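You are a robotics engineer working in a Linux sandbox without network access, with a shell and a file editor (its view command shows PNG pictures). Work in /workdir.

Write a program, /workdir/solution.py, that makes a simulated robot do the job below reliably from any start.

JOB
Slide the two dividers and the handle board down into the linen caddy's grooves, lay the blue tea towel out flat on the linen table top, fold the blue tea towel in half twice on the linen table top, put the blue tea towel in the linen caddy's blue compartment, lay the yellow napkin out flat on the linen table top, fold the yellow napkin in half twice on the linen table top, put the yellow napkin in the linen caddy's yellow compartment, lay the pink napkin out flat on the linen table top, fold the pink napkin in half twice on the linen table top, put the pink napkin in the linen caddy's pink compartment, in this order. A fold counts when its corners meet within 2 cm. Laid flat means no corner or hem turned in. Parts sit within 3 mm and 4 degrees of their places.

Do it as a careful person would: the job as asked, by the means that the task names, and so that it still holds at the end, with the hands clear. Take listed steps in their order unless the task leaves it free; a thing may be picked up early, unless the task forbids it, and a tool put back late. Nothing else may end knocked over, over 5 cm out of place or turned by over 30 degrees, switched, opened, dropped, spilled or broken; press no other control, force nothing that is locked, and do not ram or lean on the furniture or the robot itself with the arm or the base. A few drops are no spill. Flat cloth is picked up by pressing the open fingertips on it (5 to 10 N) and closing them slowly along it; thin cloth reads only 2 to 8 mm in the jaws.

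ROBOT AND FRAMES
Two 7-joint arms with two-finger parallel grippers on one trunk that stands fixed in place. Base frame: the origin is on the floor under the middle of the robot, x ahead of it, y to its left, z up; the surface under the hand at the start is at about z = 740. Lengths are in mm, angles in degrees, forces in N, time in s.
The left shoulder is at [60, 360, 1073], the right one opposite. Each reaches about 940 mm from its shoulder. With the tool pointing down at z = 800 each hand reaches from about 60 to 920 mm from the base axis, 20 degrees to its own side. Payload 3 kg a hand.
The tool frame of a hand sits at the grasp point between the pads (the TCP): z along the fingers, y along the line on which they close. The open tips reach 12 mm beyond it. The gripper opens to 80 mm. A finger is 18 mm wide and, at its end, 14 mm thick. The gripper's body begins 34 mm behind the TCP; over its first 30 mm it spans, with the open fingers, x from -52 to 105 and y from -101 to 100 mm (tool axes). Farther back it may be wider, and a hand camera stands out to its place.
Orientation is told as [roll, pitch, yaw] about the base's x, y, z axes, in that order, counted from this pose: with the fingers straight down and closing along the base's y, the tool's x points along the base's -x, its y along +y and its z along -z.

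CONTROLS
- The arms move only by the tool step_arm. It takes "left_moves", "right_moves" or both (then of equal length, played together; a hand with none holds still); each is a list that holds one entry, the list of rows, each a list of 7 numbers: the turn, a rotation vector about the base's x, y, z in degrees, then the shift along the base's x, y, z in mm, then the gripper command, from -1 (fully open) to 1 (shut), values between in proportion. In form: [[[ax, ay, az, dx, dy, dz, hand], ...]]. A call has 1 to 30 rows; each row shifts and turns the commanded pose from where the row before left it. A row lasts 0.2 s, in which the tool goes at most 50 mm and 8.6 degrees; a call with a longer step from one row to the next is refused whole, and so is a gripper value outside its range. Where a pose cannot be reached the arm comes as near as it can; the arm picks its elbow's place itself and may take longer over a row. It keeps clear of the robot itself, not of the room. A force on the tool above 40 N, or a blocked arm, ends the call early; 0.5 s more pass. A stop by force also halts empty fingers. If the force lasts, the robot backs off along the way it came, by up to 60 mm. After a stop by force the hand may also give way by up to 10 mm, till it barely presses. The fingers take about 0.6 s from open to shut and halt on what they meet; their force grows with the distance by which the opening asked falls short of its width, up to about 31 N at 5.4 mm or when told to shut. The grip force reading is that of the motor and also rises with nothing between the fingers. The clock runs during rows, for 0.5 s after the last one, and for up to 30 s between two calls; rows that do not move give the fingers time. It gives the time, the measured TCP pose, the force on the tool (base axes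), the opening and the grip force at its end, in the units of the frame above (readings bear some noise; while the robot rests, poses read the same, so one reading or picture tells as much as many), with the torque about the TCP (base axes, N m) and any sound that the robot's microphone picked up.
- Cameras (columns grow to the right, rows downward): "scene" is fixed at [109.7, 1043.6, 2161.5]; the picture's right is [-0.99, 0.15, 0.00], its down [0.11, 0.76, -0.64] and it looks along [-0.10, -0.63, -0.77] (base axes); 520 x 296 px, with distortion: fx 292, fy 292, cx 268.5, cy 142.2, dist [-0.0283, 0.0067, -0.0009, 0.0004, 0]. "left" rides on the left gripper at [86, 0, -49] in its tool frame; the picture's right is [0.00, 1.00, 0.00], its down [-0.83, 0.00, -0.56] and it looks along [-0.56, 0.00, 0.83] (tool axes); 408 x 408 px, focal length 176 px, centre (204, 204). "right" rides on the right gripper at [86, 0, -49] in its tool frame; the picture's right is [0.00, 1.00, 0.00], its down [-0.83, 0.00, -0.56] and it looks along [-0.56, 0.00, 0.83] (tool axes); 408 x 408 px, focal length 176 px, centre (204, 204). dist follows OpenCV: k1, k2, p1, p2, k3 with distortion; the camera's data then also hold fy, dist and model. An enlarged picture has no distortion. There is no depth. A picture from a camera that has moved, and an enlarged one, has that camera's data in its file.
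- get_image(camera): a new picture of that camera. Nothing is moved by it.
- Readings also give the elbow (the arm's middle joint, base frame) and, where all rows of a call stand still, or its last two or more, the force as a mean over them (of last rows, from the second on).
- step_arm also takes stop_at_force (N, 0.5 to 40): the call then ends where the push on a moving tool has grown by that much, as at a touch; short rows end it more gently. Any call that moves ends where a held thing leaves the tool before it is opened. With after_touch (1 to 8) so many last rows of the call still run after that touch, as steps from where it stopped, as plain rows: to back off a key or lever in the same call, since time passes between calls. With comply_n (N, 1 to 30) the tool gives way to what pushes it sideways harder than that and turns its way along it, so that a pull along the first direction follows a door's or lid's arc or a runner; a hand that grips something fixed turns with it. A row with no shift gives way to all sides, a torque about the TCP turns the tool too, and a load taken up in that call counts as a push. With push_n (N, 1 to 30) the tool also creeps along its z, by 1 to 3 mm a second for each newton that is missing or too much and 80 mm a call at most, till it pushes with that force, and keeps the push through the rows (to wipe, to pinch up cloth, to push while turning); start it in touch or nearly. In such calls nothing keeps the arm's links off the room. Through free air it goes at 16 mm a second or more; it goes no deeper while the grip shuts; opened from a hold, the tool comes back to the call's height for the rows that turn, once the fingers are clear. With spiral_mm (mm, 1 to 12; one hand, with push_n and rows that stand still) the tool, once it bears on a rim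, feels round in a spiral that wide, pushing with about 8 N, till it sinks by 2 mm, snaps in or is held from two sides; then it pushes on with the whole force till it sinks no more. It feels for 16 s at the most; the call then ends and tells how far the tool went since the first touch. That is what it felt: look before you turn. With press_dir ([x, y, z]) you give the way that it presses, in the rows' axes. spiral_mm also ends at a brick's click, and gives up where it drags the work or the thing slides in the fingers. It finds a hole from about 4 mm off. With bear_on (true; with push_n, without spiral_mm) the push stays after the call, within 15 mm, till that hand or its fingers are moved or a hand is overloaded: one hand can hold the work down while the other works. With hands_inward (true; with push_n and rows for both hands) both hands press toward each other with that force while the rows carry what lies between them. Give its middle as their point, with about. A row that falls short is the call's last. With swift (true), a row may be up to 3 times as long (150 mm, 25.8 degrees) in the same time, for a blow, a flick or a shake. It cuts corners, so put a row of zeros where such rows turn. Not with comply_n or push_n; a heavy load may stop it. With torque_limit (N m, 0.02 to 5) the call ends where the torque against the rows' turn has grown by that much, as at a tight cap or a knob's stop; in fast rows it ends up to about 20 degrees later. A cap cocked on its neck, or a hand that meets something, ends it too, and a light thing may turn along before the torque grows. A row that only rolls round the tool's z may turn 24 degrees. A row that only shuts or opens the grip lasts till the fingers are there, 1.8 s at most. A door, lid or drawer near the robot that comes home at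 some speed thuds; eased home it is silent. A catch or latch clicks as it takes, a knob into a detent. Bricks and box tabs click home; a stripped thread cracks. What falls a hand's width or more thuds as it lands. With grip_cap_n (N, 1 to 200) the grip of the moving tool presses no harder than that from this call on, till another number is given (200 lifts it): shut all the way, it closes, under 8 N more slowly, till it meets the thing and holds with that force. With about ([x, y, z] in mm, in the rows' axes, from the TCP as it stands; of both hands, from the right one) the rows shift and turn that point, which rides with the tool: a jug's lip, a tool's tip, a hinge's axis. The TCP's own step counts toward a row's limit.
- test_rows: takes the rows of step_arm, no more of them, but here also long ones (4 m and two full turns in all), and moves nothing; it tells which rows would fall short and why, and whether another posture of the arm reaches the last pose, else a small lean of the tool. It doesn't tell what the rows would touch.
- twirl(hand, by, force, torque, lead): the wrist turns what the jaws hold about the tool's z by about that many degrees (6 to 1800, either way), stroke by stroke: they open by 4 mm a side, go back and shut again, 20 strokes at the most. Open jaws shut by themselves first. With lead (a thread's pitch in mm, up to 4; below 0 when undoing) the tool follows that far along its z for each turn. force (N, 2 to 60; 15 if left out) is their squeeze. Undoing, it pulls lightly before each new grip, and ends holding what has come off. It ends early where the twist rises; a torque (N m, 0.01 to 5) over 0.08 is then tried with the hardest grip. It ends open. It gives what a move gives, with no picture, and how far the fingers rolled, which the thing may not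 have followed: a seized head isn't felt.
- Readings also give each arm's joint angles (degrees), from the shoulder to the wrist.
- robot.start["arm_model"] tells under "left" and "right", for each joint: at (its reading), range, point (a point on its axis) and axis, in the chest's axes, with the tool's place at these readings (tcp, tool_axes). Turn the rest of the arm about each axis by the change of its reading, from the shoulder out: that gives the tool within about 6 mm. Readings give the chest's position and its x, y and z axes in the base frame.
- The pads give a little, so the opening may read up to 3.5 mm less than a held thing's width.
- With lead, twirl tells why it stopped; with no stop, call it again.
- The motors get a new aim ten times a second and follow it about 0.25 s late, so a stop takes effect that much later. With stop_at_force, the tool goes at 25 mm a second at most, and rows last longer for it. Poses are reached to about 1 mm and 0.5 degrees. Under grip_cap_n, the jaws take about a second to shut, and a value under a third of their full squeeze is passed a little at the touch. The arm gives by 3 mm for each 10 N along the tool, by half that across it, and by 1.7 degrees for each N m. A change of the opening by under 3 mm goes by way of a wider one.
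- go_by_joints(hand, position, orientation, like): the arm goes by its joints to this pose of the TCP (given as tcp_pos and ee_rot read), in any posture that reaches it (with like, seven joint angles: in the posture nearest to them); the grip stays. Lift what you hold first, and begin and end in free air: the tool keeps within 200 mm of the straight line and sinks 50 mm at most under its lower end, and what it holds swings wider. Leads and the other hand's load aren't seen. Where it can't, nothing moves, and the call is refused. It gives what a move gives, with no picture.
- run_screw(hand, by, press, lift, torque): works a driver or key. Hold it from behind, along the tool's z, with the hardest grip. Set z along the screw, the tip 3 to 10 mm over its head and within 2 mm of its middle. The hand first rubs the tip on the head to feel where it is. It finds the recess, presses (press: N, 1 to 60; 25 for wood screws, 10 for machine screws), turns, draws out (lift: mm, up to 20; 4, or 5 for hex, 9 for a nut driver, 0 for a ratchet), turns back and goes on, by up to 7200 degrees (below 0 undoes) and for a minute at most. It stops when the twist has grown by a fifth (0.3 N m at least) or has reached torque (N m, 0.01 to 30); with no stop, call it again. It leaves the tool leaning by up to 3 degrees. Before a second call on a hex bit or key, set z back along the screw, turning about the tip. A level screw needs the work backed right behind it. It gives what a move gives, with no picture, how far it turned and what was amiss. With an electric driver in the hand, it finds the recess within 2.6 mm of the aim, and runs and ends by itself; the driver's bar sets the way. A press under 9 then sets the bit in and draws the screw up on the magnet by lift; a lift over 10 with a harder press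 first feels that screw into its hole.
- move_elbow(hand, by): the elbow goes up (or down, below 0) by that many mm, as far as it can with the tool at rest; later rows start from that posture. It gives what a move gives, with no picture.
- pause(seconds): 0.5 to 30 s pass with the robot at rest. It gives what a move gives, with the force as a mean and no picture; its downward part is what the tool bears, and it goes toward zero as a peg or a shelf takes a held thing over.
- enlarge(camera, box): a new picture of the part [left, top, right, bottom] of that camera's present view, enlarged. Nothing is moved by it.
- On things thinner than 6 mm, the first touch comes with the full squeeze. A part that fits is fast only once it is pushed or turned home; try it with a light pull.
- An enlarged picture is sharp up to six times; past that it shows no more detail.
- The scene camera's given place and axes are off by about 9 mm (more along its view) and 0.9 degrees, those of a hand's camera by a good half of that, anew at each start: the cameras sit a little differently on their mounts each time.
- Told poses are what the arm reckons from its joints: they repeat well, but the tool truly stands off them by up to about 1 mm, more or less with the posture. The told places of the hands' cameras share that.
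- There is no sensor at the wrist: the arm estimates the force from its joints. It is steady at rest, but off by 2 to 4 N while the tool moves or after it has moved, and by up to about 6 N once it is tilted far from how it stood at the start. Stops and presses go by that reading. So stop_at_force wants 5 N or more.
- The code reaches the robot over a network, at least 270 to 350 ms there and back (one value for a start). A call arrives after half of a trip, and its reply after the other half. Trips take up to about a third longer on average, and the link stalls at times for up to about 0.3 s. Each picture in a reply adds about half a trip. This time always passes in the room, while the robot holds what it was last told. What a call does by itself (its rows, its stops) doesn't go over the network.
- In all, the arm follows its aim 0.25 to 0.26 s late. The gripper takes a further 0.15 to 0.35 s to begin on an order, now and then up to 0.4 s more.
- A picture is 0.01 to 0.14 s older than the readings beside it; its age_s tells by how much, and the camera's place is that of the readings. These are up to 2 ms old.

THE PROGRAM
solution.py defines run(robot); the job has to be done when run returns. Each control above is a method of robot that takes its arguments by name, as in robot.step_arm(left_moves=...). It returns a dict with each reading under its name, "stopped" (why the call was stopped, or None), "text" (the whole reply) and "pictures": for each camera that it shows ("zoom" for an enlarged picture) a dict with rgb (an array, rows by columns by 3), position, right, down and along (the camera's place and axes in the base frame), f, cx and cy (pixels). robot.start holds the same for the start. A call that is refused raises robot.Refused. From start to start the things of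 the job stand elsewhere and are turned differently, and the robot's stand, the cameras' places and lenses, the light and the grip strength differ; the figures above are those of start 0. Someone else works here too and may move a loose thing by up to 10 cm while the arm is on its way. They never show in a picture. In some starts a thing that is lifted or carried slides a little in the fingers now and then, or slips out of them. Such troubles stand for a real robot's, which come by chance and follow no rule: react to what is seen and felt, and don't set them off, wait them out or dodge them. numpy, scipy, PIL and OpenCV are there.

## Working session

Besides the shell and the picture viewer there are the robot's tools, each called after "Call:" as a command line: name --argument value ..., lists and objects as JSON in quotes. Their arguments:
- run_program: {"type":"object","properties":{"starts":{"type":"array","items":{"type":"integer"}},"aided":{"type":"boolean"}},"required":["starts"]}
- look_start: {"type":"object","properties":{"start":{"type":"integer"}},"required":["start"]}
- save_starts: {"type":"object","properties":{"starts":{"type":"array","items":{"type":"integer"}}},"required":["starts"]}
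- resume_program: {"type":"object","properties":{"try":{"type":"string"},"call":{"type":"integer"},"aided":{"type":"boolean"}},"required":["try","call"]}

Start 0 reads:
time_s: 0.0
left_tcp_pos: [459.0, 254.6, 1072.8]
left_ee_rot: [0.0, 0.0, 0.0]
left_force: [0.0, 0.0, 0.0]
left_wrist_torque: [0.0, 0.0, 0.0]
left_gripper_width: 80.0
left_finger_force: 0.2
left_joint angles: [5.8, -23.8, 8.5, 142.7, 3.9, 60.9, 11.6]
left_elbow: [5.9, 352.9, 1395.0]
right_tcp_pos: [483.4, -230.5, 1058.0]
right_ee_rot: [0.0, 0.0, 0.0]
right_force: [0.0, 0.0, 0.0]
right_wrist_torque: [0.0, 0.0, 0.0]
right_gripper_width: 80.0
right_finger_force: 0.1
right_joint angles: [8.6, -17.3, 8.0, 139.3, 2.8, 58.0, 14.7]
right_elbow: [42.1, -350.9, 1399.2]
chest position: [0.1, 0.0, 1073.0]
chest axes: [[1.0, 0.0004, 0.0], [-0.0004, 1.0, 0.0], [0.0, 0.0, 1.0]]
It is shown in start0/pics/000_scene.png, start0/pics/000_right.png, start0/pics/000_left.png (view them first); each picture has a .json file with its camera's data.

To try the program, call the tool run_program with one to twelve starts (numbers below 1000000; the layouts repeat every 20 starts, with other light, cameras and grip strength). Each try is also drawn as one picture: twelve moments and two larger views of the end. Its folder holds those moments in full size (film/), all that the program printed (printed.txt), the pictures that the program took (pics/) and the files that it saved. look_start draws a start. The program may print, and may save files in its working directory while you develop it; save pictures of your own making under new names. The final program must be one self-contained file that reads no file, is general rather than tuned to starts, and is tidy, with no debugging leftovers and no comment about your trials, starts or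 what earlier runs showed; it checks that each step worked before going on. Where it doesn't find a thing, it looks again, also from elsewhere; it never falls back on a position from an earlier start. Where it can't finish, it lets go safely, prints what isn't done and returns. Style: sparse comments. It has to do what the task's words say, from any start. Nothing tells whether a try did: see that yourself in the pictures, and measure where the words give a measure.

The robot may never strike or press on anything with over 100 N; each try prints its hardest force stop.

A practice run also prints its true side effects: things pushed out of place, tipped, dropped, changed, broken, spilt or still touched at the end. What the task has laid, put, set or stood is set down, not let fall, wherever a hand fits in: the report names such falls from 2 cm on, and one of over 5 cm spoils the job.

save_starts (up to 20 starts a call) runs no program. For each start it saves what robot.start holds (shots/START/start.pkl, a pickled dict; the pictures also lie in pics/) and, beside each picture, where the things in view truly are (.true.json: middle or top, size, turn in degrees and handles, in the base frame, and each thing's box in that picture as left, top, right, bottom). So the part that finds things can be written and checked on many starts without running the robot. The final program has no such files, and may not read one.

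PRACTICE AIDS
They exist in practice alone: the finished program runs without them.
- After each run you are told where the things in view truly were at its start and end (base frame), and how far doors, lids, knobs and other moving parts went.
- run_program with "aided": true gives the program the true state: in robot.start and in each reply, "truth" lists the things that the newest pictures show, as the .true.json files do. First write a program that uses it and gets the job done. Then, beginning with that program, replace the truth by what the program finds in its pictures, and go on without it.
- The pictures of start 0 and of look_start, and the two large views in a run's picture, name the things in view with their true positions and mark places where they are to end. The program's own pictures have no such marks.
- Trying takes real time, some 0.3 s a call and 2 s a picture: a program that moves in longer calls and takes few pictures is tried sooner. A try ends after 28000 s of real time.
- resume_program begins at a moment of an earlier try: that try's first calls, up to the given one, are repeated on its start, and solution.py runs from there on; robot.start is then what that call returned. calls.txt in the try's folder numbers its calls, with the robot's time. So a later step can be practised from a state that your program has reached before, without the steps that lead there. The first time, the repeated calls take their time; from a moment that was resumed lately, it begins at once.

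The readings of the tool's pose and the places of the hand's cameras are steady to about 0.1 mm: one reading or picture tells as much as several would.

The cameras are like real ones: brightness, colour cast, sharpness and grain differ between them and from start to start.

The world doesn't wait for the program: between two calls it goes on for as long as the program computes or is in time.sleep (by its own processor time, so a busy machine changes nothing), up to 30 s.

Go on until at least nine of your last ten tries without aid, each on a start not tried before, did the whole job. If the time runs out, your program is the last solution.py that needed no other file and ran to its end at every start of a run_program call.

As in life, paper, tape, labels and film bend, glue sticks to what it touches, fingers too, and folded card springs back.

```bash
cd /workdir; ls -laR . | head -50; cat start0/pics/*.json; nproc; free -g; python3 -V
```

```text
.:
total 16
drwxr-xr-x  4 agent agent 4096 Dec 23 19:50 .
drwxr-xr-x 22 root  root  4096 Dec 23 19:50 ..
drwxr-xr-x  2 agent agent 4096 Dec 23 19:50 pics
drwxr-xr-x  3 agent agent 4096 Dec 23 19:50 start0

./pics:
total 8
drwxr-xr-x 2 agent agent 4096 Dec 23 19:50 .
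drwxr-xr-x 4 agent agent 4096 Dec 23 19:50 ..

./start0:
total 12
drwxr-xr-x 3 agent agent 4096 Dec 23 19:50 .
drwxr-xr-x 4 agent agent 4096 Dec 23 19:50 ..
drwxr-xr-x 2 agent agent 4096 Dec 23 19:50 pics

./start0/pics:
total 696
drwxr-xr-x 2 agent agent   4096 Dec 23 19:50 .
drwxr-xr-x 3 agent agent   4096 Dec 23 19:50 ..
-rw-r--r-- 1 agent agent    190 Jan  1  1970 000_left.json
-rw-r--r-- 1 agent agent 205455 Jan  1  1970 000_left.png
-rw-r--r-- 1 agent agent    192 Jan  1  1970 000_right.json
-rw-r--r-- 1 agent agent 220203 Jan  1  1970 000_right.png
-rw-r--r-- 1 agent agent    275 Jan  1  1970 000_scene.json
-rw-r--r-- 1 agent agent 258751 Jan  1  1970 000_scene.png
{"position": [373.5, 254.3, 1122.3], "right": [-0.0017, 1.0, 0.0009], "down": [0.827, 0.001, 0.5622], "along": [0.5622, 0.0017, -0.827], "f": 176.0, "cx": 204.0, "cy": 204.0, "age_s": 0.033}{"position": [396.5, -231.1, 1107.9], "right": [-0.0022, 1.0, 0.0004], "down": [0.827, 0.0015, 0.5623], "along": [0.5623, 0.0016, -0.827], "f": 176.0, "cx": 204.0, "cy": 204.0, "age_s": 0.031}{"position": [109.7, 1043.6, 2161.5], "right": [-0.9889, 0.1487, 0.0], "down": [0.1141, 0.7591, -0.641], "along": [-0.0953, -0.6338, -0.7676], "f": 292.0, "cx": 268.5, "cy": 142.2, "fy": 292.0, "dist": [-0.0283, 0.0067, -0.0009, 0.0004, 0], "model": "radial", "age_s": 0.033}2
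               total        used        free      shared  buff/cache   available
Mem:               3           0           3           0           0           3
Swap:              0           0           0
Python 3.13.15
```

View /workdir/start0/pics/000_scene.png

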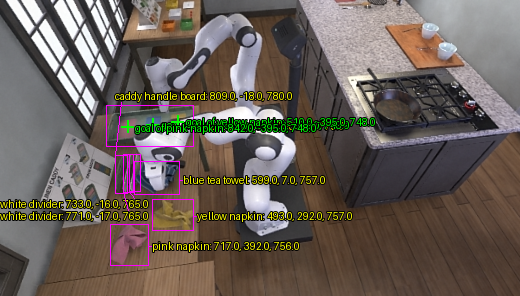

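View /workdir/start0/pics/000_right.png

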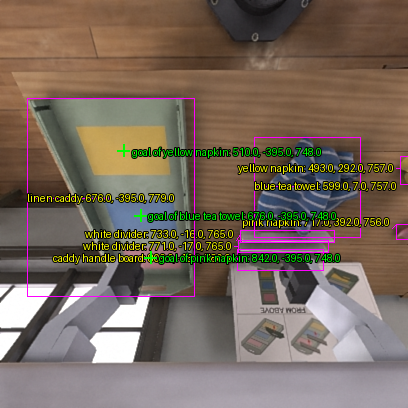

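View /workdir/start0/pics/000_left.png

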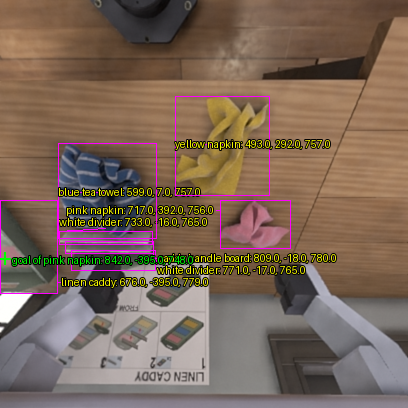

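Call:
save_starts --starts '[0,1,2,3,4,5,6,7,8,9,10,11,12,13,14,15,16,17,18,19]'

```text
shots/0: start.pkl, pics/000_scene.true.json, pics/000_right.true.json, pics/000_left.true.json
shots/1: start.pkl, pics/000_scene.true.json, pics/000_right.true.json, pics/000_left.true.json
shots/2: start.pkl, pics/000_scene.true.json, pics/000_right.true.json, pics/000_left.true.json
shots/3: start.pkl, pics/000_scene.true.json, pics/000_right.true.json, pics/000_left.true.json
shots/4: start.pkl, pics/000_scene.true.json, pics/000_right.true.json, pics/000_left.true.json
shots/5: start.pkl, pics/000_scene.true.json, pics/000_right.true.json, pics/000_left.true.json
shots/6: start.pkl, pics/000_scene.true.json, pics/000_right.true.json, pics/000_left.true.json
shots/7: start.pkl, pics/000_scene.true.json, pics/000_right.true.json, pics/000_left.true.json
shots/8: start.pkl, pics/000_scene.true.json, pics/000_right.true.json, pics/000_left.true.json
shots/9: start.pkl, pics/000_scene.true.json, pics/000_right.true.json, pics/000_left.true.json
shots/10: start.pkl, pics/000_scene.true.json, pics/000_right.true.json, pics/000_left.true.json
shots/11: start.pkl, pics/000_scene.true.json, pics/000_right.true.json, pics/000_left.true.json
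shots/12: start.pkl, pics/000_scene.true.json, pics/000_right.true.json, pics/000_left.true.json
shots/13: start.pkl, pics/000_scene.true.json, pics/000_right.true.json, pics/000_left.true.json
shots/14: start.pkl, pics/000_scene.true.json, pics/000_right.true.json, pics/000_left.true.json
shots/15: start.pkl, pics/000_scene.true.json, pics/000_right.true.json, pics/000_left.true.json
shots/16: start.pkl, pics/000_scene.true.json, pics/000_right.true.json, pics/000_left.true.json
shots/17: start.pkl, pics/000_scene.true.json, pics/000_right.true.json, pics/000_left.true.json
shots/18: start.pkl, pics/000_scene.true.json, pics/000_right.true.json, pics/000_left.true.json
shots/19: start.pkl, pics/000_scene.true.json, pics/000_right.true.json, pics/000_left.true.json
```

Call:
look_start --start 1

```text
time_s: 0.0
left_tcp_pos: [601.2, 354.7, 1019.6]
left_ee_rot: [0.0, 0.0, 0.0]
left_force: [0.0, 0.0, 0.0]
left_wrist_torque: [0.0, 0.0, 0.0]
left_gripper_width: 80.0
left_finger_force: 0.2
left_joint angles: [0.4, 2.2, 0.2, 123.8, 0.0, 54.0, 0.5]
left_elbow: [154.0, 359.0, 1386.1]
right_tcp_pos: [612.1, -203.4, 1012.1]
right_ee_rot: [0.0, 0.0, 0.0]
right_force: [0.0, 0.0, 0.0]
right_wrist_torque: [0.0, 0.0, 0.0]
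right_gripper_width: 80.0
right_finger_force: 0.1
right_joint angles: [11.5, 7.9, 4.5, 117.5, -0.8, 54.6, 16.4]
right_elbow: [181.0, -328.9, 1375.1]
chest position: [-0.0, -0.1, 1072.9]
chest axes: [[1.0, 0.0, 0.0], [0.0, 1.0, 0.0], [0.0, 0.0, 1.0]]
pictures: runs/002_start1/pics/000_scene.png, runs/002_start1/pics/000_right.png, runs/002_start1/pics/000_left.png
```

```bash
cd /workdir; ls -R shots/0; for f in shots/0/pics/*.true.json; do echo $f; cat $f; echo; done; python3 -c "
import pickle
d=pickle.load(open('shots/0/start.pkl','rb'))
for k,v in d.items():
    if k!='pictures': print(k, v)
    else: print({c:{kk:(vv if kk!='rgb' else vv.shape) for kk,vv in p.items()} for c,p in v.items()})
"; pip list 2>/dev/null
```

```text
shots/0:
pics
start.pkl

shots/0/pics:
000_left.json
000_left.png
000_left.true.json
000_right.json
000_right.png
000_right.true.json
000_scene.json
000_scene.png
000_scene.true.json
shots/0/pics/000_left.true.json
{"time_s": 0.0, "things": [{"name": "caddy handle board", "centre": [809.0, -18.0, 780.0], "size": [239.0, 6.0, 70.0], "yaw": -91.0, "tilt": 0, "foot_top_z": [745.0, 815.0], "box": [71, 250, 155, 270]}, {"name": "white divider", "centre": [733.0, -16.0, 765.0], "size": [239.0, 6.0, 40.0], "yaw": -91.0, "tilt": 0, "foot_top_z": [745.0, 785.0], "box": [59, 231, 152, 244]}, {"name": "white divider", "centre": [771.0, -17.0, 765.0], "size": [239.0, 6.0, 40.0], "yaw": -91.0, "tilt": 0, "foot_top_z": [745.0, 785.0], "box": [65, 241, 153, 253]}, {"name": "blue tea towel", "centre": [599.0, 7.0, 757.0], "corners": [[482.0, -31.0, 741.0], [700.0, -99.0, 755.0], [720.0, 41.0, 766.0], [545.0, 99.0, 742.0]], "top_z": 803.0, "own_corners": [[565.0, 61.0, 741.0], [482.0, -31.0, 741.0], [678.0, -35.0, 741.0], [622.0, 133.0, 741.0]], "lies_open": 0.4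, "box": [58, 143, 156, 238]}, {"name": "linen table top", "top": [724.0, -11.0, 740.0], "size": [1088.0, 690.0], "yaw": -90.0}, {"name": "linen caddy's blue compartment", "top": [676.0, -395.0, 748.0], "size": [228.0, 158.0], "yaw": -90.0}, {"name": "yellow napkin", "centre": [493.0, 292.0, 757.0], "corners": [[403.0, 261.0, 741.0], [547.0, 192.0, 764.0], [608.0, 329.0, 744.0], [410.0, 374.0, 744.0]], "top_z": 798.0, "own_corners": [[410.0, 374.0, 744.0], [403.0, 261.0, 741.0], [506.0, 206.0, 741.0], [608.0, 329.0, 744.0]], "lies_open": 0.34, "box": [175, 96, 269, 195]}, {"name": "linen caddy's yellow compartment", "top": [510.0, -395.0, 748.0], "size": [228.0, 158.0], "yaw": -90.0}, {"name": "pink napkin", "centre": [717.0, 392.0, 756.0], "corners": [[620.0, 375.0, 757.0], [745.0, 301.0, 754.0], [789.0, 464.0, 741.0], [726.0, 502.0, 741.0]], "top_z": 790.0, "own_corners": [[726.0, 502.0, 741.0], [744.0, 440.0, 741.0], [769.0, 370.0, 751.0], [646.0, 418.0, 741.0]], "lies_open": 0.29, "box": [220, 200, 290, 248]}, {"name": "linen caddy's pink compartment", "top": [842.0, -395.0, 748.0], "size": [228.0, 158.0], "yaw": -90.0}, {"name": "linen caddy", "centre": [676.0, -395.0, 779.0], "size": [250.0, 524.0, 78.0], "yaw": -90.0, "tilt": 0, "foot_top_z": [740.0, 818.0], "box": [0, 200, 57, 293]}]}
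shots/0/pics/000_right.true.json
{"time_s": 0.0, "things": [{"name": "caddy handle board", "centre": [809.0, -18.0, 780.0], "size": [239.0, 6.0, 70.0], "yaw": -91.0, "tilt": 0, "foot_top_z": [745.0, 815.0], "box": [237, 249, 323, 270]}, {"name": "white divider", "centre": [733.0, -16.0, 765.0], "size": [239.0, 6.0, 40.0], "yaw": -91.0, "tilt": 0, "foot_top_z": [745.0, 785.0], "box": [240, 230, 334, 242]}, {"name": "white divider", "centre": [771.0, -17.0, 765.0], "size": [239.0, 6.0, 40.0], "yaw": -91.0, "tilt": 0, "foot_top_z": [745.0, 785.0], "box": [238, 240, 328, 252]}, {"name": "blue tea towel", "centre": [599.0, 7.0, 757.0], "corners": [[482.0, -31.0, 741.0], [700.0, -99.0, 755.0], [720.0, 41.0, 766.0], [545.0, 99.0, 742.0]], "top_z": 803.0, "own_corners": [[565.0, 61.0, 741.0], [482.0, -31.0, 741.0], [678.0, -35.0, 741.0], [622.0, 133.0, 741.0]], "lies_open": 0.4, "box": [254, 137, 360, 237]}, {"name": "linen table top", "top": [724.0, -11.0, 740.0], "size": [1088.0, 690.0], "yaw": -90.0}, {"name": "linen caddy's blue compartment", "top": [676.0, -395.0, 748.0], "size": [228.0, 158.0], "yaw": -90.0}, {"name": "yellow napkin", "centre": [493.0, 292.0, 757.0], "corners": [[403.0, 261.0, 741.0], [547.0, 192.0, 764.0], [608.0, 329.0, 744.0], [410.0, 374.0, 744.0]], "top_z": 798.0, "own_corners": [[410.0, 374.0, 744.0], [403.0, 261.0, 741.0], [506.0, 206.0, 741.0], [608.0, 329.0, 744.0]], "lies_open": 0.34, "box": [400, 156, 408, 184]}, {"name": "linen caddy's yellow compartment", "top": [510.0, -395.0, 748.0], "size": [228.0, 158.0], "yaw": -90.0}, {"name": "pink napkin", "centre": [717.0, 392.0, 756.0], "corners": [[620.0, 375.0, 757.0], [745.0, 301.0, 754.0], [789.0, 464.0, 741.0], [726.0, 502.0, 741.0]], "top_z": 790.0, "own_corners": [[726.0, 502.0, 741.0], [744.0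, 440.0, 741.0], [769.0, 370.0, 751.0], [646.0, 418.0, 741.0]], "lies_open": 0.29, "box": [396, 224, 408, 239]}, {"name": "linen caddy's pink compartment", "top": [842.0, -395.0, 748.0], "size": [228.0, 158.0], "yaw": -90.0}, {"name": "linen caddy", "centre": [676.0, -395.0, 779.0], "size": [250.0, 524.0, 78.0], "yaw": -90.0, "tilt": 0, "foot_top_z": [740.0, 818.0], "box": [27, 98, 194, 296]}]}
shots/0/pics/000_scene.true.json
{"time_s": 0.0, "things": [{"name": "caddy handle board", "centre": [809.0, -18.0, 780.0], "size": [239.0, 6.0, 70.0], "yaw": -91.0, "tilt": 0, "foot_top_z": [745.0, 815.0], "box": [115, 155, 127, 193]}, {"name": "white divider", "centre": [733.0, -16.0, 765.0], "size": [239.0, 6.0, 40.0], "yaw": -91.0, "tilt": 0, "foot_top_z": [745.0, 785.0], "box": [129, 154, 140, 191]}, {"name": "white divider", "centre": [771.0, -17.0, 765.0], "size": [239.0, 6.0, 40.0], "yaw": -91.0, "tilt": 0, "foot_top_z": [745.0, 785.0], "box": [123, 154, 133, 192]}, {"name": "blue tea towel", "centre": [599.0, 7.0, 757.0], "corners": [[482.0, -31.0, 741.0], [700.0, -99.0, 755.0], [720.0, 41.0, 766.0], [545.0, 99.0, 742.0]], "top_z": 803.0, "own_corners": [[565.0, 61.0, 741.0], [482.0, -31.0, 741.0], [678.0, -35.0, 741.0], [622.0, 133.0, 741.0]], "lies_open": 0.4, "box": [134, 161, 179, 194]}, {"name": "linen table top", "top": [724.0, -11.0, 740.0], "size": [1088.0, 690.0], "yaw": -90.0}, {"name": "linen caddy's blue compartment", "top": [676.0, -395.0, 748.0], "size": [228.0, 158.0], "yaw": -90.0}, {"name": "yellow napkin", "centre": [493.0, 292.0, 757.0], "corners": [[403.0, 261.0, 741.0], [547.0, 192.0, 764.0], [608.0, 329.0, 744.0], [410.0, 374.0, 744.0]], "top_z": 798.0, "own_corners": [[410.0, 374.0, 744.0], [403.0, 261.0, 741.0], [506.0, 206.0, 741.0], [608.0, 329.0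, 744.0]], "lies_open": 0.34, "box": [152, 199, 193, 230]}, {"name": "linen caddy's yellow compartment", "top": [510.0, -395.0, 748.0], "size": [228.0, 158.0], "yaw": -90.0}, {"name": "pink napkin", "centre": [717.0, 392.0, 756.0], "corners": [[620.0, 375.0, 757.0], [745.0, 301.0, 754.0], [789.0, 464.0, 741.0], [726.0, 502.0, 741.0]], "top_z": 790.0, "own_corners": [[726.0, 502.0, 741.0], [744.0, 440.0, 741.0], [769.0, 370.0, 751.0], [646.0, 418.0, 741.0]], "lies_open": 0.29, "box": [110, 224, 148, 265]}, {"name": "linen caddy's pink compartment", "top": [842.0, -395.0, 748.0], "size": [228.0, 158.0], "yaw": -90.0}, {"name": "linen caddy", "centre": [676.0, -395.0, 779.0], "size": [250.0, 524.0, 78.0], "yaw": -90.0, "tilt": 0, "foot_top_z": [740.0, 818.0], "box": [106, 105, 193, 146]}]}
stopped None
text time_s: 0.0
left_tcp_pos: [459.0, 254.6, 1072.8]
left_ee_rot: [0.0, 0.0, 0.0]
left_force: [0.0, 0.0, 0.0]
left_wrist_torque: [0.0, 0.0, 0.0]
left_gripper_width: 80.0
left_finger_force: 0.2
left_joint angles: [5.8, -23.8, 8.5, 142.7, 3.9, 60.9, 11.6]
left_elbow: [5.9, 352.9, 1395.0]
right_tcp_pos: [483.4, -230.5, 1058.0]
right_ee_rot: [0.0, 0.0, 0.0]
right_force: [0.0, 0.0, 0.0]
right_wrist_torque: [0.0, 0.0, 0.0]
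right_gripper_width: 80.0
right_finger_force: 0.1
right_joint angles: [8.6, -17.3, 8.0, 139.3, 2.8, 58.0, 14.7]
right_elbow: [42.1, -350.9, 1399.2]
chest position: [0.1, 0.0, 1073.0]
chest axes: [[1.0, 0.0004, 0.0], [-0.0004, 1.0, 0.0], [0.0, 0.0, 1.0]]
time_s 0.0
left_tcp_pos [459.0, 254.6, 1072.8]
left_ee_rot [0.0, 0.0, 0.0]
left_force [0.0, 0.0, 0.0]
left_wrist_torque [0.0, 0.0, 0.0]
left_gripper_width 80.0
left_finger_force 0.2
left_joint angles [5.8, -23.8, 8.5, 142.7, 3.9, 60.9, 11.6]
left_elbow [5.9, 352.9, 1395.0]
right_tcp_pos [483.4, -230.5, 1058.0]
right_ee_rot [0.0, 0.0, 0.0]
right_force [0.0, 0.0, 0.0]
right_wrist_torque [0.0, 0.0, 0.0]
right_gripper_width 80.0
right_finger_force 0.1
right_joint angles [8.6, -17.3, 8.0, 139.3, 2.8, 58.0, 14.7]
right_elbow [42.1, -350.9, 1399.2]
chest position [0.1, 0.0, 1073.0]
chest axes [[1.0, 0.0004, 0.0], [-0.0004, 1.0, 0.0], [0.0, 0.0, 1.0]]
{'scene': {'position': array([ 109.7, 1043.6, 2161.5]), 'right': array([-0.9889,  0.1487,  0.    ]), 'down': array([ 0.1141,  0.7591, -0.641 ]), 'along': array([-0.0953, -0.6338, -0.7676]), 'f': 292.0, 'cx': 268.5, 'cy': 142.2, 'fy': 292.0, 'dist': array([-0.0283,  0.0067, -0.0009,  0.0004,  0.    ]), 'model': 'radial', 'age_s': 0.033, 'rgb': (296, 520, 3)}, 'right': {'position': array([ 396.5, -231.1, 1107.9]), 'right': array([-2.2e-03,  1.0e+00,  4.0e-04]), 'down': array([0.827 , 0.0015, 0.5623]), 'along': array([ 0.5623,  0.0016, -0.827 ]), 'f': 176.0, 'cx': 204.0, 'cy': 204.0, 'age_s': 0.031, 'rgb': (408, 408, 3)}, 'left': {'position': array([ 373.5,  254.3, 1122.3]), 'right': array([-1.7e-03,  1.0e+00,  9.0e-04]), 'down': array([0.827 , 0.001 , 0.5622]), 'along': array([ 0.5622,  0.0017, -0.827 ]), 'f': 176.0, 'cx': 204.0, 'cy': 204.0, 'age_s': 0.033, 'rgb': (408, 408, 3)}}
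arm_model {'left': {'at': [5.77, -23.76, 8.46, 142.73, 3.88, 60.89, 11.64], 'range': [[-164.0, 164.0], [-99.0, 99.0], [-164.0, 164.0], [6.0, 174.0], [-164.0, 164.0], [-33.0, 179.0], [-209.0, 119.0]], 'point': [[60.0, 360.0, 0.0], [60.0, 360.0, 0.0], [-66.7, 372.8, 289.2], [6.4, 353.2, 322.1], [373.0, 272.0, 207.0], [373.0, 272.0, 207.0], [459.2, 254.3, 99.9]], 'axis': [[0.0, 0.0, -1.0], [0.1006, 0.9949, 0.0], [0.4009, -0.0405, -0.9152], [0.2335, 0.9706, 0.0593], [-0.8555, 0.176, 0.487], [0.2017, 0.9795, 0.0002], [0.0006, -0.0003, 1.0]], 'slides': [False, False, False, False, False, False, False], 'tcp': [459.1, 254.4, -0.1], 'tool_axes': [[-1.0, -0.0001, 0.0006], [-0.0001, 1.0, 0.0003], [-0.0006, 0.0003, -1.0]]}, 'right': {'at': [8.62, -17.34, 8.01, 139.26, 2.81, 57.97, 14.75], 'range': [[-164.0, 164.0], [-99.0, 99.0], [-164.0, 164.0], [6.0, 174.0], [-164.0, 164.0], [-33.0, 179.0], [-209.0, 119.0]], 'point': [[60.0, -360.0, 0.0], [60.0, -360.0, 0.0], [-33.1, -374.1, 301.6], [42.3, -351.1, 326.0], [398.2, -253.0, 192.1], [398.2, -253.0, 192.1], [483.3, -230.6, 85.0]], 'axis': [[0.0, 0.0, 1.0], [-0.1498, 0.9887, 0.0], [-0.2947, -0.0447, 0.9545], [-0.2798, 0.9592, -0.0415], [0.8196, 0.2161, -0.5307], [-0.255, 0.9669, 0.0], [-0.0003, -0.0001, -1.0]], 'slides': [False, False, False, False, False, False, False], 'tcp': [483.3, -230.6, -15.0], 'tool_axes': [[-1.0, -0.0004, 0.0003], [-0.0004, 1.0, -0.0001], [-0.0003, -0.0001, -1.0]]}}
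```

View /workdir/runs/002_start1/pics/000_scene.png

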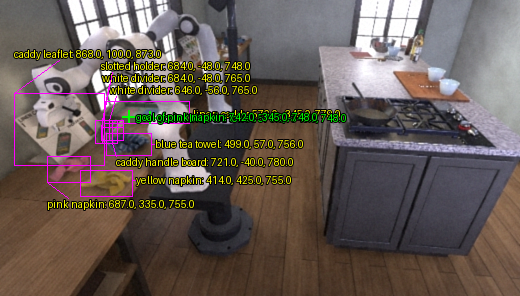

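```bash
cd /workdir; mkdir -p tools view; cat > tools/list_starts.py <<'E'
import json,pickle,numpy as np
from PIL import Image
for s in range(20):
    d=pickle.load(open(f'shots/{s}/start.pkl','rb'))
    T={}
    for c in ['scene','left','right']:
        for t in json.load(open(f'shots/{s}/pics/000_{c}.true.json'))['things']:
            k=t['name']+str(t.get('centre',t.get('top')))
            T[k]=t
    print('== start',s,d['left_tcp_pos'],d['right_tcp_pos'],d['pictures']['scene']['position'])
    for k in sorted(T):
        t=T[k]
        print('  ',t['name'],t.get('centre',t.get('top')),t.get('size',''),t.get('yaw',''),t.get('lies_open',''),t.get('top_z',''),t.get('foot_top_z',''))
for g in range(4):
    W=Image.new('RGB',(408*2+520,408*5))
    for i in range(5):
        d=pickle.load(open(f'shots/{g*5+i}/start.pkl','rb'))
        W.paste(Image.fromarray(d['pictures']['right']['rgb']),(0,408*i))
        W.paste(Image.fromarray(d['pictures']['left']['rgb']),(408,408*i))
        W.paste(Image.fromarray(d['pictures']['scene']['rgb']),(816,408*i))
    W.save(f'view/starts{g}.png')
E
python3 tools/list_starts.py; python3 -c "
import cv2,scipy,numpy,PIL;print(cv2.__version__,scipy.__version__,numpy.__version__,PIL.__version__)
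try:
  import matplotlib;print('mpl')
except Exception as e: print(e)
try:
  import mujoco;print('mujoco')
except Exception as e: print(e)
"; which gcc g++ cc
```

```text
== start 0 [459.0, 254.6, 1072.8] [483.4, -230.5, 1058.0] [ 109.7 1043.6 2161.5]
   blue tea towel [599.0, 7.0, 757.0]   0.4 803.0 
   caddy handle board [809.0, -18.0, 780.0] [239.0, 6.0, 70.0] -91.0   [745.0, 815.0]
   linen caddy's blue compartment [676.0, -395.0, 748.0] [228.0, 158.0] -90.0   
   linen caddy's pink compartment [842.0, -395.0, 748.0] [228.0, 158.0] -90.0   
   linen caddy's yellow compartment [510.0, -395.0, 748.0] [228.0, 158.0] -90.0   
   linen caddy [676.0, -395.0, 779.0] [250.0, 524.0, 78.0] -90.0   [740.0, 818.0]
   linen table top [724.0, -11.0, 740.0] [1088.0, 690.0] -90.0   
   pink napkin [717.0, 392.0, 756.0]   0.29 790.0 
   white divider [733.0, -16.0, 765.0] [239.0, 6.0, 40.0] -91.0   [745.0, 785.0]
   white divider [771.0, -17.0, 765.0] [239.0, 6.0, 40.0] -91.0   [745.0, 785.0]
   yellow napkin [493.0, 292.0, 757.0]   0.34 798.0 
== start 1 [601.2, 354.7, 1019.6] [612.1, -203.4, 1012.1] [-494.9 1459.9 1648. ]
   blue tea towel [499.0, 57.0, 756.0]   0.4 802.0 
   caddy handle board [721.0, -40.0, 780.0] [239.0, 6.0, 70.0] -78.0   [745.0, 815.0]
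   caddy leaflet [868.0, 100.0, 873.0] [420.0, 193.0, 265.0] -90.0   [740.0, 1005.0]
   linen caddy's blue compartment [576.0, -345.0, 748.0] [228.0, 158.0] -90.0   
   linen caddy's pink compartment [742.0, -345.0, 748.0] [228.0, 158.0] -90.0   
   linen caddy [576.0, -345.0, 779.0] [250.0, 524.0, 78.0] -90.0   [740.0, 818.0]
   linen table top [624.0, 39.0, 740.0] [1088.0, 690.0] -90.0   
   pink napkin [687.0, 335.0, 755.0]   0.31 798.0 
   slotted holder [684.0, -48.0, 748.0] [140.0, 110.0, 17.0] -78.0   [740.0, 757.0]
   white divider [646.0, -56.0, 765.0] [239.0, 6.0, 40.0] -78.0   [745.0, 785.0]
   white divider [684.0, -48.0, 765.0] [239.0, 6.0, 40.0] -78.0   [745.0, 785.0]
   yellow napkin [414.0, 425.0, 755.0]   0.36 785.0 
== start 2 [630.3, 226.9, 1065.4] [469.3, -254.4, 1055.7] [ -249.8 -1800.1  2032.8]
   blue tea towel [549.0, -43.0, 756.0]   0.4 802.0 
   caddy handle board [761.0, -163.0, 780.0] [239.0, 6.0, 70.0] -87.0   [745.0, 815.0]
   linen caddy's blue compartment [626.0, -445.0, 748.0] [228.0, 158.0] -90.0   
   linen caddy's pink compartment [792.0, -445.0, 748.0] [228.0, 158.0] -90.0   
   linen caddy's yellow compartment [460.0, -445.0, 748.0] [228.0, 158.0] -90.0   
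   linen caddy [626.0, -445.0, 779.0] [250.0, 524.0, 78.0] -90.0   [740.0, 818.0]
   linen table top [674.0, -61.0, 740.0] [1088.0, 690.0] -90.0   
   pink napkin [706.0, 338.0, 756.0]   0.29 793.0 
   slotted holder [723.0, -165.0, 748.0] [140.0, 110.0, 17.0] -87.0   [740.0, 757.0]
   white divider [685.0, -168.0, 765.0] [239.0, 6.0, 40.0] -87.0   [745.0, 785.0]
   white divider [723.0, -165.0, 765.0] [239.0, 6.0, 40.0] -87.0   [745.0, 785.0]
   yellow napkin [473.0, 366.0, 758.0]   0.34 798.0 
== start 3 [453.4, 242.9, 1060.4] [573.2, -184.0, 1041.9] [ -136.1 -1982.8  1606.1]
   blue tea towel [550.0, 7.0, 756.0]   0.41 802.0 
   caddy handle board [770.0, -61.0, 780.0] [239.0, 6.0, 70.0] -94.0   [745.0, 815.0]
   linen caddy's blue compartment [626.0, -395.0, 748.0] [228.0, 158.0] -90.0   
   linen caddy's pink compartment [792.0, -395.0, 748.0] [228.0, 158.0] -90.0   
   linen caddy's yellow compartment [460.0, -395.0, 748.0] [228.0, 158.0] -90.0   
   linen caddy [626.0, -395.0, 779.0] [250.0, 524.0, 78.0] -90.0   [740.0, 818.0]
   linen table top [674.0, -11.0, 740.0] [1088.0, 690.0] -90.0   
   pink napkin [726.0, 360.0, 756.0]   0.3 797.0 
   slotted holder [732.0, -58.0, 748.0] [140.0, 110.0, 17.0] -94.0   [740.0, 757.0]
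   white divider [694.0, -56.0, 765.0] [239.0, 6.0, 40.0] -94.0   [745.0, 785.0]
   white divider [732.0, -58.0, 765.0] [239.0, 6.0, 40.0] -94.0   [745.0, 785.0]
   yellow napkin [450.0, 342.0, 759.0]   0.36 805.0 
== start 4 [553.8, 110.3, 1085.7] [453.8, -294.9, 1058.8] [ -490.9 -1951.7  1864.1]
   blue tea towel [549.0, -93.0, 756.0]   0.41 802.0 
   caddy handle board [771.0, -183.0, 780.0] [239.0, 6.0, 70.0] -86.0   [745.0, 815.0]
   linen caddy's blue compartment [626.0, -495.0, 748.0] [228.0, 158.0] -90.0   
   linen caddy's pink compartment [792.0, -495.0, 748.0] [228.0, 158.0] -90.0   
   linen caddy's yellow compartment [460.0, -495.0, 748.0] [228.0, 158.0] -90.0   
   linen caddy [626.0, -495.0, 779.0] [250.0, 524.0, 78.0] -90.0   [740.0, 818.0]
   linen table top [674.0, -111.0, 740.0] [1088.0, 690.0] -90.0   
   pink napkin [741.0, 259.0, 757.0]   0.32 799.0 
   slotted holder [733.0, -186.0, 748.0] [140.0, 110.0, 17.0] -86.0   [740.0, 757.0]
   white divider [695.0, -189.0, 765.0] [239.0, 6.0, 40.0] -86.0   [745.0, 785.0]
   white divider [733.0, -186.0, 765.0] [239.0, 6.0, 40.0] -86.0   [745.0, 785.0]
   yellow napkin [477.0, 221.0, 757.0]   0.31 788.0 
== start 5 [560.9, 383.8, 1057.1] [547.4, -112.4, 1082.8] [  52.3 1560.  1464.8]
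   blue tea towel [600.0, 106.0, 756.0]   0.41 802.0 
   caddy handle board [824.0, -4.0, 780.0] [239.0, 6.0, 70.0] -82.0   [745.0, 815.0]
   linen caddy's blue compartment [676.0, -295.0, 748.0] [228.0, 158.0] -90.0   
   linen caddy's pink compartment [842.0, -295.0, 748.0] [228.0, 158.0] -90.0   
   linen caddy's yellow compartment [510.0, -295.0, 748.0] [228.0, 158.0] -90.0   
   linen caddy [676.0, -295.0, 779.0] [250.0, 524.0, 78.0] -90.0   [740.0, 818.0]
   linen table top [724.0, 89.0, 740.0] [1088.0, 690.0] -90.0   
   pink napkin [765.0, 453.0, 756.0]   0.39 796.0 
   slotted holder [786.0, -9.0, 748.0] [140.0, 110.0, 17.0] -82.0   [740.0, 757.0]
   white divider [749.0, -14.0, 765.0] [239.0, 6.0, 40.0] -82.0   [745.0, 785.0]
   white divider [786.0, -9.0, 765.0] [239.0, 6.0, 40.0] -82.0   [745.0, 785.0]
   yellow napkin [511.0, 472.0, 757.0]   0.29 788.0 
== start 6 [523.7, 156.5, 1081.6] [422.9, -292.2, 1057.8] [ -393.1 -2153.7  2209.2]
   blue tea towel [550.0, -93.0, 756.0]   0.41 802.0 
   caddy handle board [770.0, -195.0, 780.0] [239.0, 6.0, 70.0] -98.0   [745.0, 815.0]
   linen caddy's blue compartment [626.0, -495.0, 748.0] [228.0, 158.0] -90.0   
   linen caddy's pink compartment [792.0, -495.0, 748.0] [228.0, 158.0] -90.0   
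   linen caddy's yellow compartment [460.0, -495.0, 748.0] [228.0, 158.0] -90.0   
   linen caddy [626.0, -495.0, 779.0] [250.0, 524.0, 78.0] -90.0   [740.0, 818.0]
   linen table top [674.0, -111.0, 740.0] [1088.0, 690.0] -90.0   
   pink napkin [725.0, 251.0, 757.0]   0.33 798.0 
   white divider [695.0, -184.0, 765.0] [239.0, 6.0, 40.0] -98.0   [745.0, 785.0]
   white divider [732.0, -190.0, 765.0] [239.0, 6.0, 40.0] -98.0   [745.0, 785.0]
   yellow napkin [457.0, 201.0, 758.0]   0.34 793.0 
== start 7 [610.6, 275.2, 1033.5] [491.5, -195.7, 1042.3] [ -723.6 -1938.   2219.2]
   blue tea towel [599.0, 57.0, 756.0]   0.4 802.0 
   caddy handle board [811.0, -50.0, 780.0] [239.0, 6.0, 70.0] -85.0   [745.0, 815.0]
   linen caddy's blue compartment [676.0, -345.0, 748.0] [228.0, 158.0] -90.0   
   linen caddy's pink compartment [842.0, -345.0, 748.0] [228.0, 158.0] -90.0   
   linen caddy's yellow compartment [510.0, -345.0, 748.0] [228.0, 158.0] -90.0   
   linen caddy [676.0, -345.0, 779.0] [250.0, 524.0, 78.0] -90.0   [740.0, 818.0]
   linen table top [724.0, 39.0, 740.0] [1088.0, 690.0] -90.0   
   pink napkin [745.0, 423.0, 757.0]   0.3 801.0 
   slotted holder [773.0, -53.0, 748.0] [140.0, 110.0, 17.0] -85.0   [740.0, 757.0]
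   white divider [736.0, -57.0, 765.0] [239.0, 6.0, 40.0] -85.0   [745.0, 785.0]
   white divider [773.0, -53.0, 765.0] [239.0, 6.0, 40.0] -85.0   [745.0, 785.0]
   yellow napkin [516.0, 427.0, 759.0]   0.36 797.0 
== start 8 [614.7, 264.1, 1068.2] [474.9, -213.0, 1084.4] [ -624.3 -2016.5  2219.8]
   blue tea towel [550.0, 7.0, 756.0]   0.41 802.0 
   caddy handle board [787.0, -100.0, 780.0] [239.0, 6.0, 70.0] -89.0   [745.0, 815.0]
   caddy leaflet [923.0, 51.0, 873.0] [420.0, 193.0, 265.0] -90.0   [740.0, 1005.0]
   linen caddy's blue compartment [626.0, -395.0, 748.0] [228.0, 158.0] -90.0   
   linen caddy's pink compartment [792.0, -395.0, 748.0] [228.0, 158.0] -90.0   
   linen caddy's yellow compartment [460.0, -395.0, 748.0] [228.0, 158.0] -90.0   
   linen caddy [626.0, -395.0, 779.0] [250.0, 524.0, 78.0] -90.0   [740.0, 818.0]
   linen table top [674.0, -11.0, 740.0] [1088.0, 690.0] -90.0   
   pink napkin [717.0, 392.0, 757.0]   0.36 797.0 
   slotted holder [749.0, -100.0, 748.0] [140.0, 110.0, 17.0] -89.0   [740.0, 757.0]
   white divider [711.0, -101.0, 765.0] [239.0, 6.0, 40.0] -89.0   [745.0, 785.0]
   white divider [749.0, -100.0, 765.0] [239.0, 6.0, 40.0] -89.0   [745.0, 785.0]
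   yellow napkin [453.0, 332.0, 758.0]   0.34 798.0 
== start 9 [513.6, 398.9, 1029.6] [539.9, -11.8, 1100.9] [-881.8 1744.  1955.4]
   blue tea towel [450.0, 156.0, 756.0]   0.41 802.0 
   caddy handle board [671.0, 31.0, 780.0] [239.0, 6.0, 70.0] -88.0   [745.0, 815.0]
   caddy leaflet [818.0, 200.0, 873.0] [420.0, 193.0, 265.0] -90.0   [740.0, 1005.0]
   linen caddy's blue compartment [526.0, -245.0, 748.0] [228.0, 158.0] -90.0   
   linen caddy's pink compartment [692.0, -245.0, 748.0] [228.0, 158.0] -90.0   
   linen caddy's yellow compartment [360.0, -245.0, 748.0] [228.0, 158.0] -90.0   
   linen caddy [526.0, -245.0, 779.0] [250.0, 524.0, 78.0] -90.0   [740.0, 818.0]
   linen table top [574.0, 139.0, 740.0] [1088.0, 690.0] -90.0   
   pink napkin [623.0, 498.0, 756.0]   0.29 796.0 
   slotted holder [633.0, 30.0, 748.0] [140.0, 110.0, 17.0] -88.0   [740.0, 757.0]
   white divider [595.0, 29.0, 765.0] [239.0, 6.0, 40.0] -88.0   [745.0, 785.0]
   white divider [633.0, 30.0, 765.0] [239.0, 6.0, 40.0] -88.0   [745.0, 785.0]
   yellow napkin [358.0, 530.0, 757.0]   0.32 793.0 
== start 10 [641.4, 213.7, 1017.2] [521.8, -219.9, 1048.1] [ -483.5 -1601.2  2173.3]
   blue tea towel [650.0, 6.0, 756.0]   0.41 802.0 
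   caddy handle board [865.0, -122.0, 780.0] [239.0, 6.0, 70.0] -88.0   [745.0, 815.0]
   caddy leaflet [1018.0, 50.0, 873.0] [420.0, 193.0, 265.0] -90.0   [740.0, 1005.0]
   linen caddy's blue compartment [726.0, -395.0, 748.0] [228.0, 158.0] -90.0   
   linen caddy's pink compartment [892.0, -395.0, 748.0] [228.0, 158.0] -90.0   
   linen caddy's yellow compartment [560.0, -395.0, 748.0] [228.0, 158.0] -90.0   
   linen caddy [726.0, -395.0, 779.0] [250.0, 524.0, 78.0] -90.0   [740.0, 818.0]
   linen table top [774.0, -11.0, 740.0] [1088.0, 690.0] -90.0   
   pink napkin [783.0, 343.0, 756.0]   0.36 794.0 
   slotted holder [827.0, -123.0, 748.0] [140.0, 110.0, 17.0] -88.0   [740.0, 757.0]
   white divider [789.0, -124.0, 765.0] [239.0, 6.0, 40.0] -88.0   [745.0, 785.0]
   white divider [827.0, -123.0, 765.0] [239.0, 6.0, 40.0] -88.0   [745.0, 785.0]
   yellow napkin [543.0, 402.0, 755.0]   0.36 788.0 
== start 11 [665.4, 213.1, 1067.6] [596.0, -259.8, 1077.6] [-231.8 1379.  1620.6]
   blue tea towel [600.0, -43.0, 756.0]   0.41 802.0 
   caddy handle board [824.0, -167.0, 780.0] [239.0, 6.0, 70.0] -83.0   [745.0, 815.0]
   caddy leaflet [969.0, -19.0, 873.0] [420.0, 193.0, 265.0] -91.0   [740.0, 1005.0]
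   linen caddy's blue compartment [676.0, -445.0, 748.0] [228.0, 158.0] -90.0   
   linen caddy's pink compartment [842.0, -445.0, 748.0] [228.0, 158.0] -90.0   
   linen caddy's yellow compartment [510.0, -445.0, 748.0] [228.0, 158.0] -90.0   
   linen caddy [676.0, -445.0, 779.0] [250.0, 524.0, 78.0] -90.0   [740.0, 818.0]
   linen table top [724.0, -61.0, 740.0] [1088.0, 690.0] -90.0   
   pink napkin [790.0, 322.0, 755.0]   0.27 791.0 
   slotted holder [786.0, -172.0, 748.0] [140.0, 110.0, 17.0] -83.0   [740.0, 757.0]
   white divider [748.0, -177.0, 765.0] [239.0, 6.0, 40.0] -83.0   [745.0, 785.0]
   white divider [786.0, -172.0, 765.0] [239.0, 6.0, 40.0] -83.0   [745.0, 785.0]
   yellow napkin [510.0, 347.0, 758.0]   0.38 799.0 
== start 12 [523.2, 154.7, 1057.9] [524.8, -252.2, 1046.7] [ -536.1 -2238.   1959.6]
   blue tea towel [599.0, -43.0, 756.0]   0.4 803.0 
   caddy handle board [809.0, -129.0, 780.0] [239.0, 6.0, 70.0] -89.0   [745.0, 815.0]
   linen caddy's blue compartment [676.0, -445.0, 748.0] [228.0, 158.0] -90.0   
   linen caddy's pink compartment [842.0, -445.0, 748.0] [228.0, 158.0] -90.0   
   linen caddy's yellow compartment [510.0, -445.0, 748.0] [228.0, 158.0] -90.0   
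   linen caddy [676.0, -445.0, 779.0] [250.0, 524.0, 78.0] -90.0   [740.0, 818.0]
   linen table top [724.0, -61.0, 740.0] [1088.0, 690.0] -90.0   
   pink napkin [794.0, 289.0, 755.0]   0.37 792.0 
   slotted holder [771.0, -129.0, 748.0] [140.0, 110.0, 17.0] -89.0   [740.0, 757.0]
   white divider [733.0, -130.0, 765.0] [239.0, 6.0, 40.0] -89.0   [745.0, 785.0]
   white divider [771.0, -129.0, 765.0] [239.0, 6.0, 40.0] -89.0   [745.0, 785.0]
   yellow napkin [510.0, 319.0, 757.0]   0.31 800.0 
== start 13 [502.2, 460.5, 1023.4] [595.5, -116.4, 1026.0] [-346.7 1663.9 1350.1]
   blue tea towel [550.0, 157.0, 756.0]   0.41 802.0 
   caddy handle board [785.0, 75.0, 780.0] [239.0, 6.0, 70.0] -89.0   [745.0, 815.0]
   linen caddy's blue compartment [626.0, -245.0, 748.0] [228.0, 158.0] -90.0   
   linen caddy's pink compartment [792.0, -245.0, 748.0] [228.0, 158.0] -90.0   
   linen caddy's yellow compartment [460.0, -245.0, 748.0] [228.0, 158.0] -90.0   
   linen caddy [626.0, -245.0, 779.0] [250.0, 524.0, 78.0] -90.0   [740.0, 818.0]
   linen table top [674.0, 139.0, 740.0] [1088.0, 690.0] -90.0   
   pink napkin [726.0, 469.0, 753.0]   0.43 788.0 
   slotted holder [747.0, 74.0, 748.0] [140.0, 110.0, 17.0] -89.0   [740.0, 757.0]
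   white divider [709.0, 74.0, 765.0] [239.0, 6.0, 40.0] -89.0   [745.0, 785.0]
   white divider [747.0, 74.0, 765.0] [239.0, 6.0, 40.0] -89.0   [745.0, 785.0]
   yellow napkin [474.0, 441.0, 760.0]   0.33 798.0 
== start 14 [651.1, 235.8, 1057.4] [611.9, -170.8, 1087.1] [ -326.6 -1832.8  1917.7]
   blue tea towel [599.0, 7.0, 757.0]   0.4 803.0 
   caddy handle board [813.0, -46.0, 780.0] [239.0, 6.0, 70.0] -87.0   [745.0, 815.0]
   caddy leaflet [974.0, 34.0, 873.0] [420.0, 193.0, 265.0] -89.0   [740.0, 1005.0]
   linen caddy's blue compartment [676.0, -395.0, 748.0] [228.0, 158.0] -90.0   
   linen caddy's pink compartment [842.0, -395.0, 748.0] [228.0, 158.0] -90.0   
   linen caddy's yellow compartment [510.0, -395.0, 748.0] [228.0, 158.0] -90.0   
   linen caddy [676.0, -395.0, 779.0] [250.0, 524.0, 78.0] -90.0   [740.0, 818.0]
   linen table top [724.0, -11.0, 740.0] [1088.0, 690.0] -90.0   
   pink napkin [795.0, 352.0, 757.0]   0.34 793.0 
   slotted holder [775.0, -47.0, 748.0] [140.0, 110.0, 17.0] -87.0   [740.0, 757.0]
   white divider [737.0, -49.0, 765.0] [239.0, 6.0, 40.0] -87.0   [745.0, 785.0]
   white divider [775.0, -47.0, 765.0] [239.0, 6.0, 40.0] -87.0   [745.0, 785.0]
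   yellow napkin [533.0, 414.0, 759.0]   0.32 799.0 
== start 15 [593.6, 229.4, 1066.1] [463.3, -225.5, 999.3] [ -333.9 -2092.9  1219. ]
   blue tea towel [500.0, 7.0, 756.0]   0.41 802.0 
   caddy handle board [720.0, -61.0, 780.0] [239.0, 6.0, 70.0] -102.0   [745.0, 815.0]
   caddy leaflet [868.0, 50.0, 873.0] [420.0, 193.0, 265.0] -90.0   [740.0, 1005.0]
   linen caddy's blue compartment [576.0, -395.0, 748.0] [228.0, 158.0] -90.0   
   linen caddy's pink compartment [742.0, -395.0, 748.0] [228.0, 158.0] -90.0   
   linen caddy's yellow compartment [410.0, -395.0, 748.0] [228.0, 158.0] -90.0   
   linen caddy [576.0, -395.0, 779.0] [250.0, 524.0, 78.0] -90.0   [740.0, 818.0]
   linen table top [624.0, -11.0, 740.0] [1088.0, 690.0] -90.0   
   pink napkin [631.0, 362.0, 754.0]   0.41 797.0 
   slotted holder [683.0, -53.0, 748.0] [140.0, 110.0, 17.0] -102.0   [740.0, 757.0]
   white divider [645.0, -46.0, 765.0] [239.0, 6.0, 40.0] -102.0   [745.0, 785.0]
   white divider [683.0, -53.0, 765.0] [239.0, 6.0, 40.0] -102.0   [745.0, 785.0]
   yellow napkin [412.0, 362.0, 758.0]   0.33 799.0 
== start 16 [460.8, 258.5, 1077.3] [625.2, -209.3, 1053.5] [ -564.7 -1744.8  1919.2]
   blue tea towel [600.0, 57.0, 756.0]   0.41 802.0 
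   caddy handle board [817.0, -20.0, 780.0] [239.0, 6.0, 70.0] -99.0   [745.0, 815.0]
   linen caddy's blue compartment [676.0, -345.0, 748.0] [228.0, 158.0] -90.0   
   linen caddy's pink compartment [842.0, -345.0, 748.0] [228.0, 158.0] -90.0   
   linen caddy's yellow compartment [510.0, -345.0, 748.0] [228.0, 158.0] -90.0   
   linen caddy [676.0, -345.0, 779.0] [250.0, 524.0, 78.0] -90.0   [740.0, 818.0]
   linen table top [724.0, 39.0, 740.0] [1088.0, 690.0] -90.0   
   pink napkin [763.0, 354.0, 757.0]   0.29 790.0 
   slotted holder [780.0, -14.0, 748.0] [140.0, 110.0, 17.0] -99.0   [740.0, 757.0]
   white divider [742.0, -7.0, 765.0] [239.0, 6.0, 40.0] -99.0   [745.0, 785.0]
   white divider [780.0, -14.0, 765.0] [239.0, 6.0, 40.0] -99.0   [745.0, 785.0]
   yellow napkin [502.0, 427.0, 759.0]   0.33 794.0 
== start 17 [546.1, 185.4, 1052.4] [557.6, -283.1, 1053.7] [ -474.5 -1820.   1985.5]
   blue tea towel [600.0, -44.0, 756.0]   0.41 802.0 
   caddy handle board [832.0, -146.0, 780.0] [239.0, 6.0, 70.0] -93.0   [745.0, 815.0]
   linen caddy's blue compartment [676.0, -445.0, 748.0] [228.0, 158.0] -90.0   
   linen caddy's pink compartment [842.0, -445.0, 748.0] [228.0, 158.0] -90.0   
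   linen caddy's yellow compartment [510.0, -445.0, 748.0] [228.0, 158.0] -90.0   
   linen caddy [676.0, -445.0, 779.0] [250.0, 524.0, 78.0] -90.0   [740.0, 818.0]
   linen table top [724.0, -61.0, 740.0] [1088.0, 690.0] -90.0   
   pink napkin [747.0, 258.0, 754.0]   0.4 795.0 
   slotted holder [794.0, -144.0, 748.0] [140.0, 110.0, 17.0] -93.0   [740.0, 757.0]
   white divider [756.0, -142.0, 765.0] [239.0, 6.0, 40.0] -93.0   [745.0, 785.0]
   white divider [794.0, -144.0, 765.0] [239.0, 6.0, 40.0] -93.0   [745.0, 785.0]
   yellow napkin [503.0, 297.0, 757.0]   0.33 799.0 
== start 18 [409.3, 337.2, 1064.0] [430.7, -556.8, 1090.7] [  88.1 1643.9 1260.9]
   blue tea towel [550.0, 156.0, 756.0]   0.41 802.0 
   caddy handle board [768.0, 90.0, 780.0] [239.0, 6.0, 70.0] -94.0   [745.0, 815.0]
   linen caddy's blue compartment [626.0, -245.0, 748.0] [228.0, 158.0] -90.0   
   linen caddy's pink compartment [792.0, -245.0, 748.0] [228.0, 158.0] -90.0   
   linen caddy's yellow compartment [460.0, -245.0, 748.0] [228.0, 158.0] -90.0   
   linen table top [674.0, 139.0, 740.0] [1088.0, 690.0] -90.0   
   pink napkin [710.0, 506.0, 756.0]   0.27 797.0 
   white divider [693.0, 95.0, 765.0] [239.0, 6.0, 40.0] -94.0   [745.0, 785.0]
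   white divider [730.0, 92.0, 765.0] [239.0, 6.0, 40.0] -94.0   [745.0, 785.0]
   yellow napkin [460.0, 501.0, 756.0]   0.34 797.0 
== start 19 [560.2, 98.1, 1074.7] [574.8, -351.8, 1048.9] [ -331.9 -1974.7  1845.3]
   blue tea towel [550.0, -93.0, 756.0]   0.41 802.0 
   caddy handle board [771.0, -191.0, 780.0] [239.0, 6.0, 70.0] -106.0   [745.0, 815.0]
   linen caddy's blue compartment [626.0, -495.0, 748.0] [228.0, 158.0] -90.0   
   linen caddy's pink compartment [792.0, -495.0, 748.0] [228.0, 158.0] -90.0   
   linen caddy's yellow compartment [460.0, -495.0, 748.0] [228.0, 158.0] -90.0   
   linen caddy [626.0, -495.0, 779.0] [250.0, 524.0, 78.0] -90.0   [740.0, 818.0]
   linen table top [674.0, -111.0, 740.0] [1088.0, 690.0] -90.0   
   pink napkin [747.0, 252.0, 758.0]   0.3 803.0 
   slotted holder [734.0, -181.0, 748.0] [140.0, 110.0, 17.0] -106.0   [740.0, 757.0]
   white divider [697.0, -171.0, 765.0] [239.0, 6.0, 40.0] -106.0   [745.0, 785.0]
   white divider [734.0, -181.0, 765.0] [239.0, 6.0, 40.0] -106.0   [745.0, 785.0]
   yellow napkin [462.0, 302.0, 759.0]   0.3 793.0 
4.12.0 1.16.1 2.3.5 12.3.0
No module named 'matplotlib'
mujocowhich: no gcc in (/usr/local/sbin:/usr/local/bin:/usr/sbin:/usr/bin:/sbin:/bin)
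which: no g++ in (/usr/local/sbin:/usr/local/bin:/usr/sbin:/usr/bin:/sbin:/bin)
which: no cc in (/usr/local/sbin:/usr/local/bin:/usr/sbin:/usr/bin:/sbin:/bin)
```

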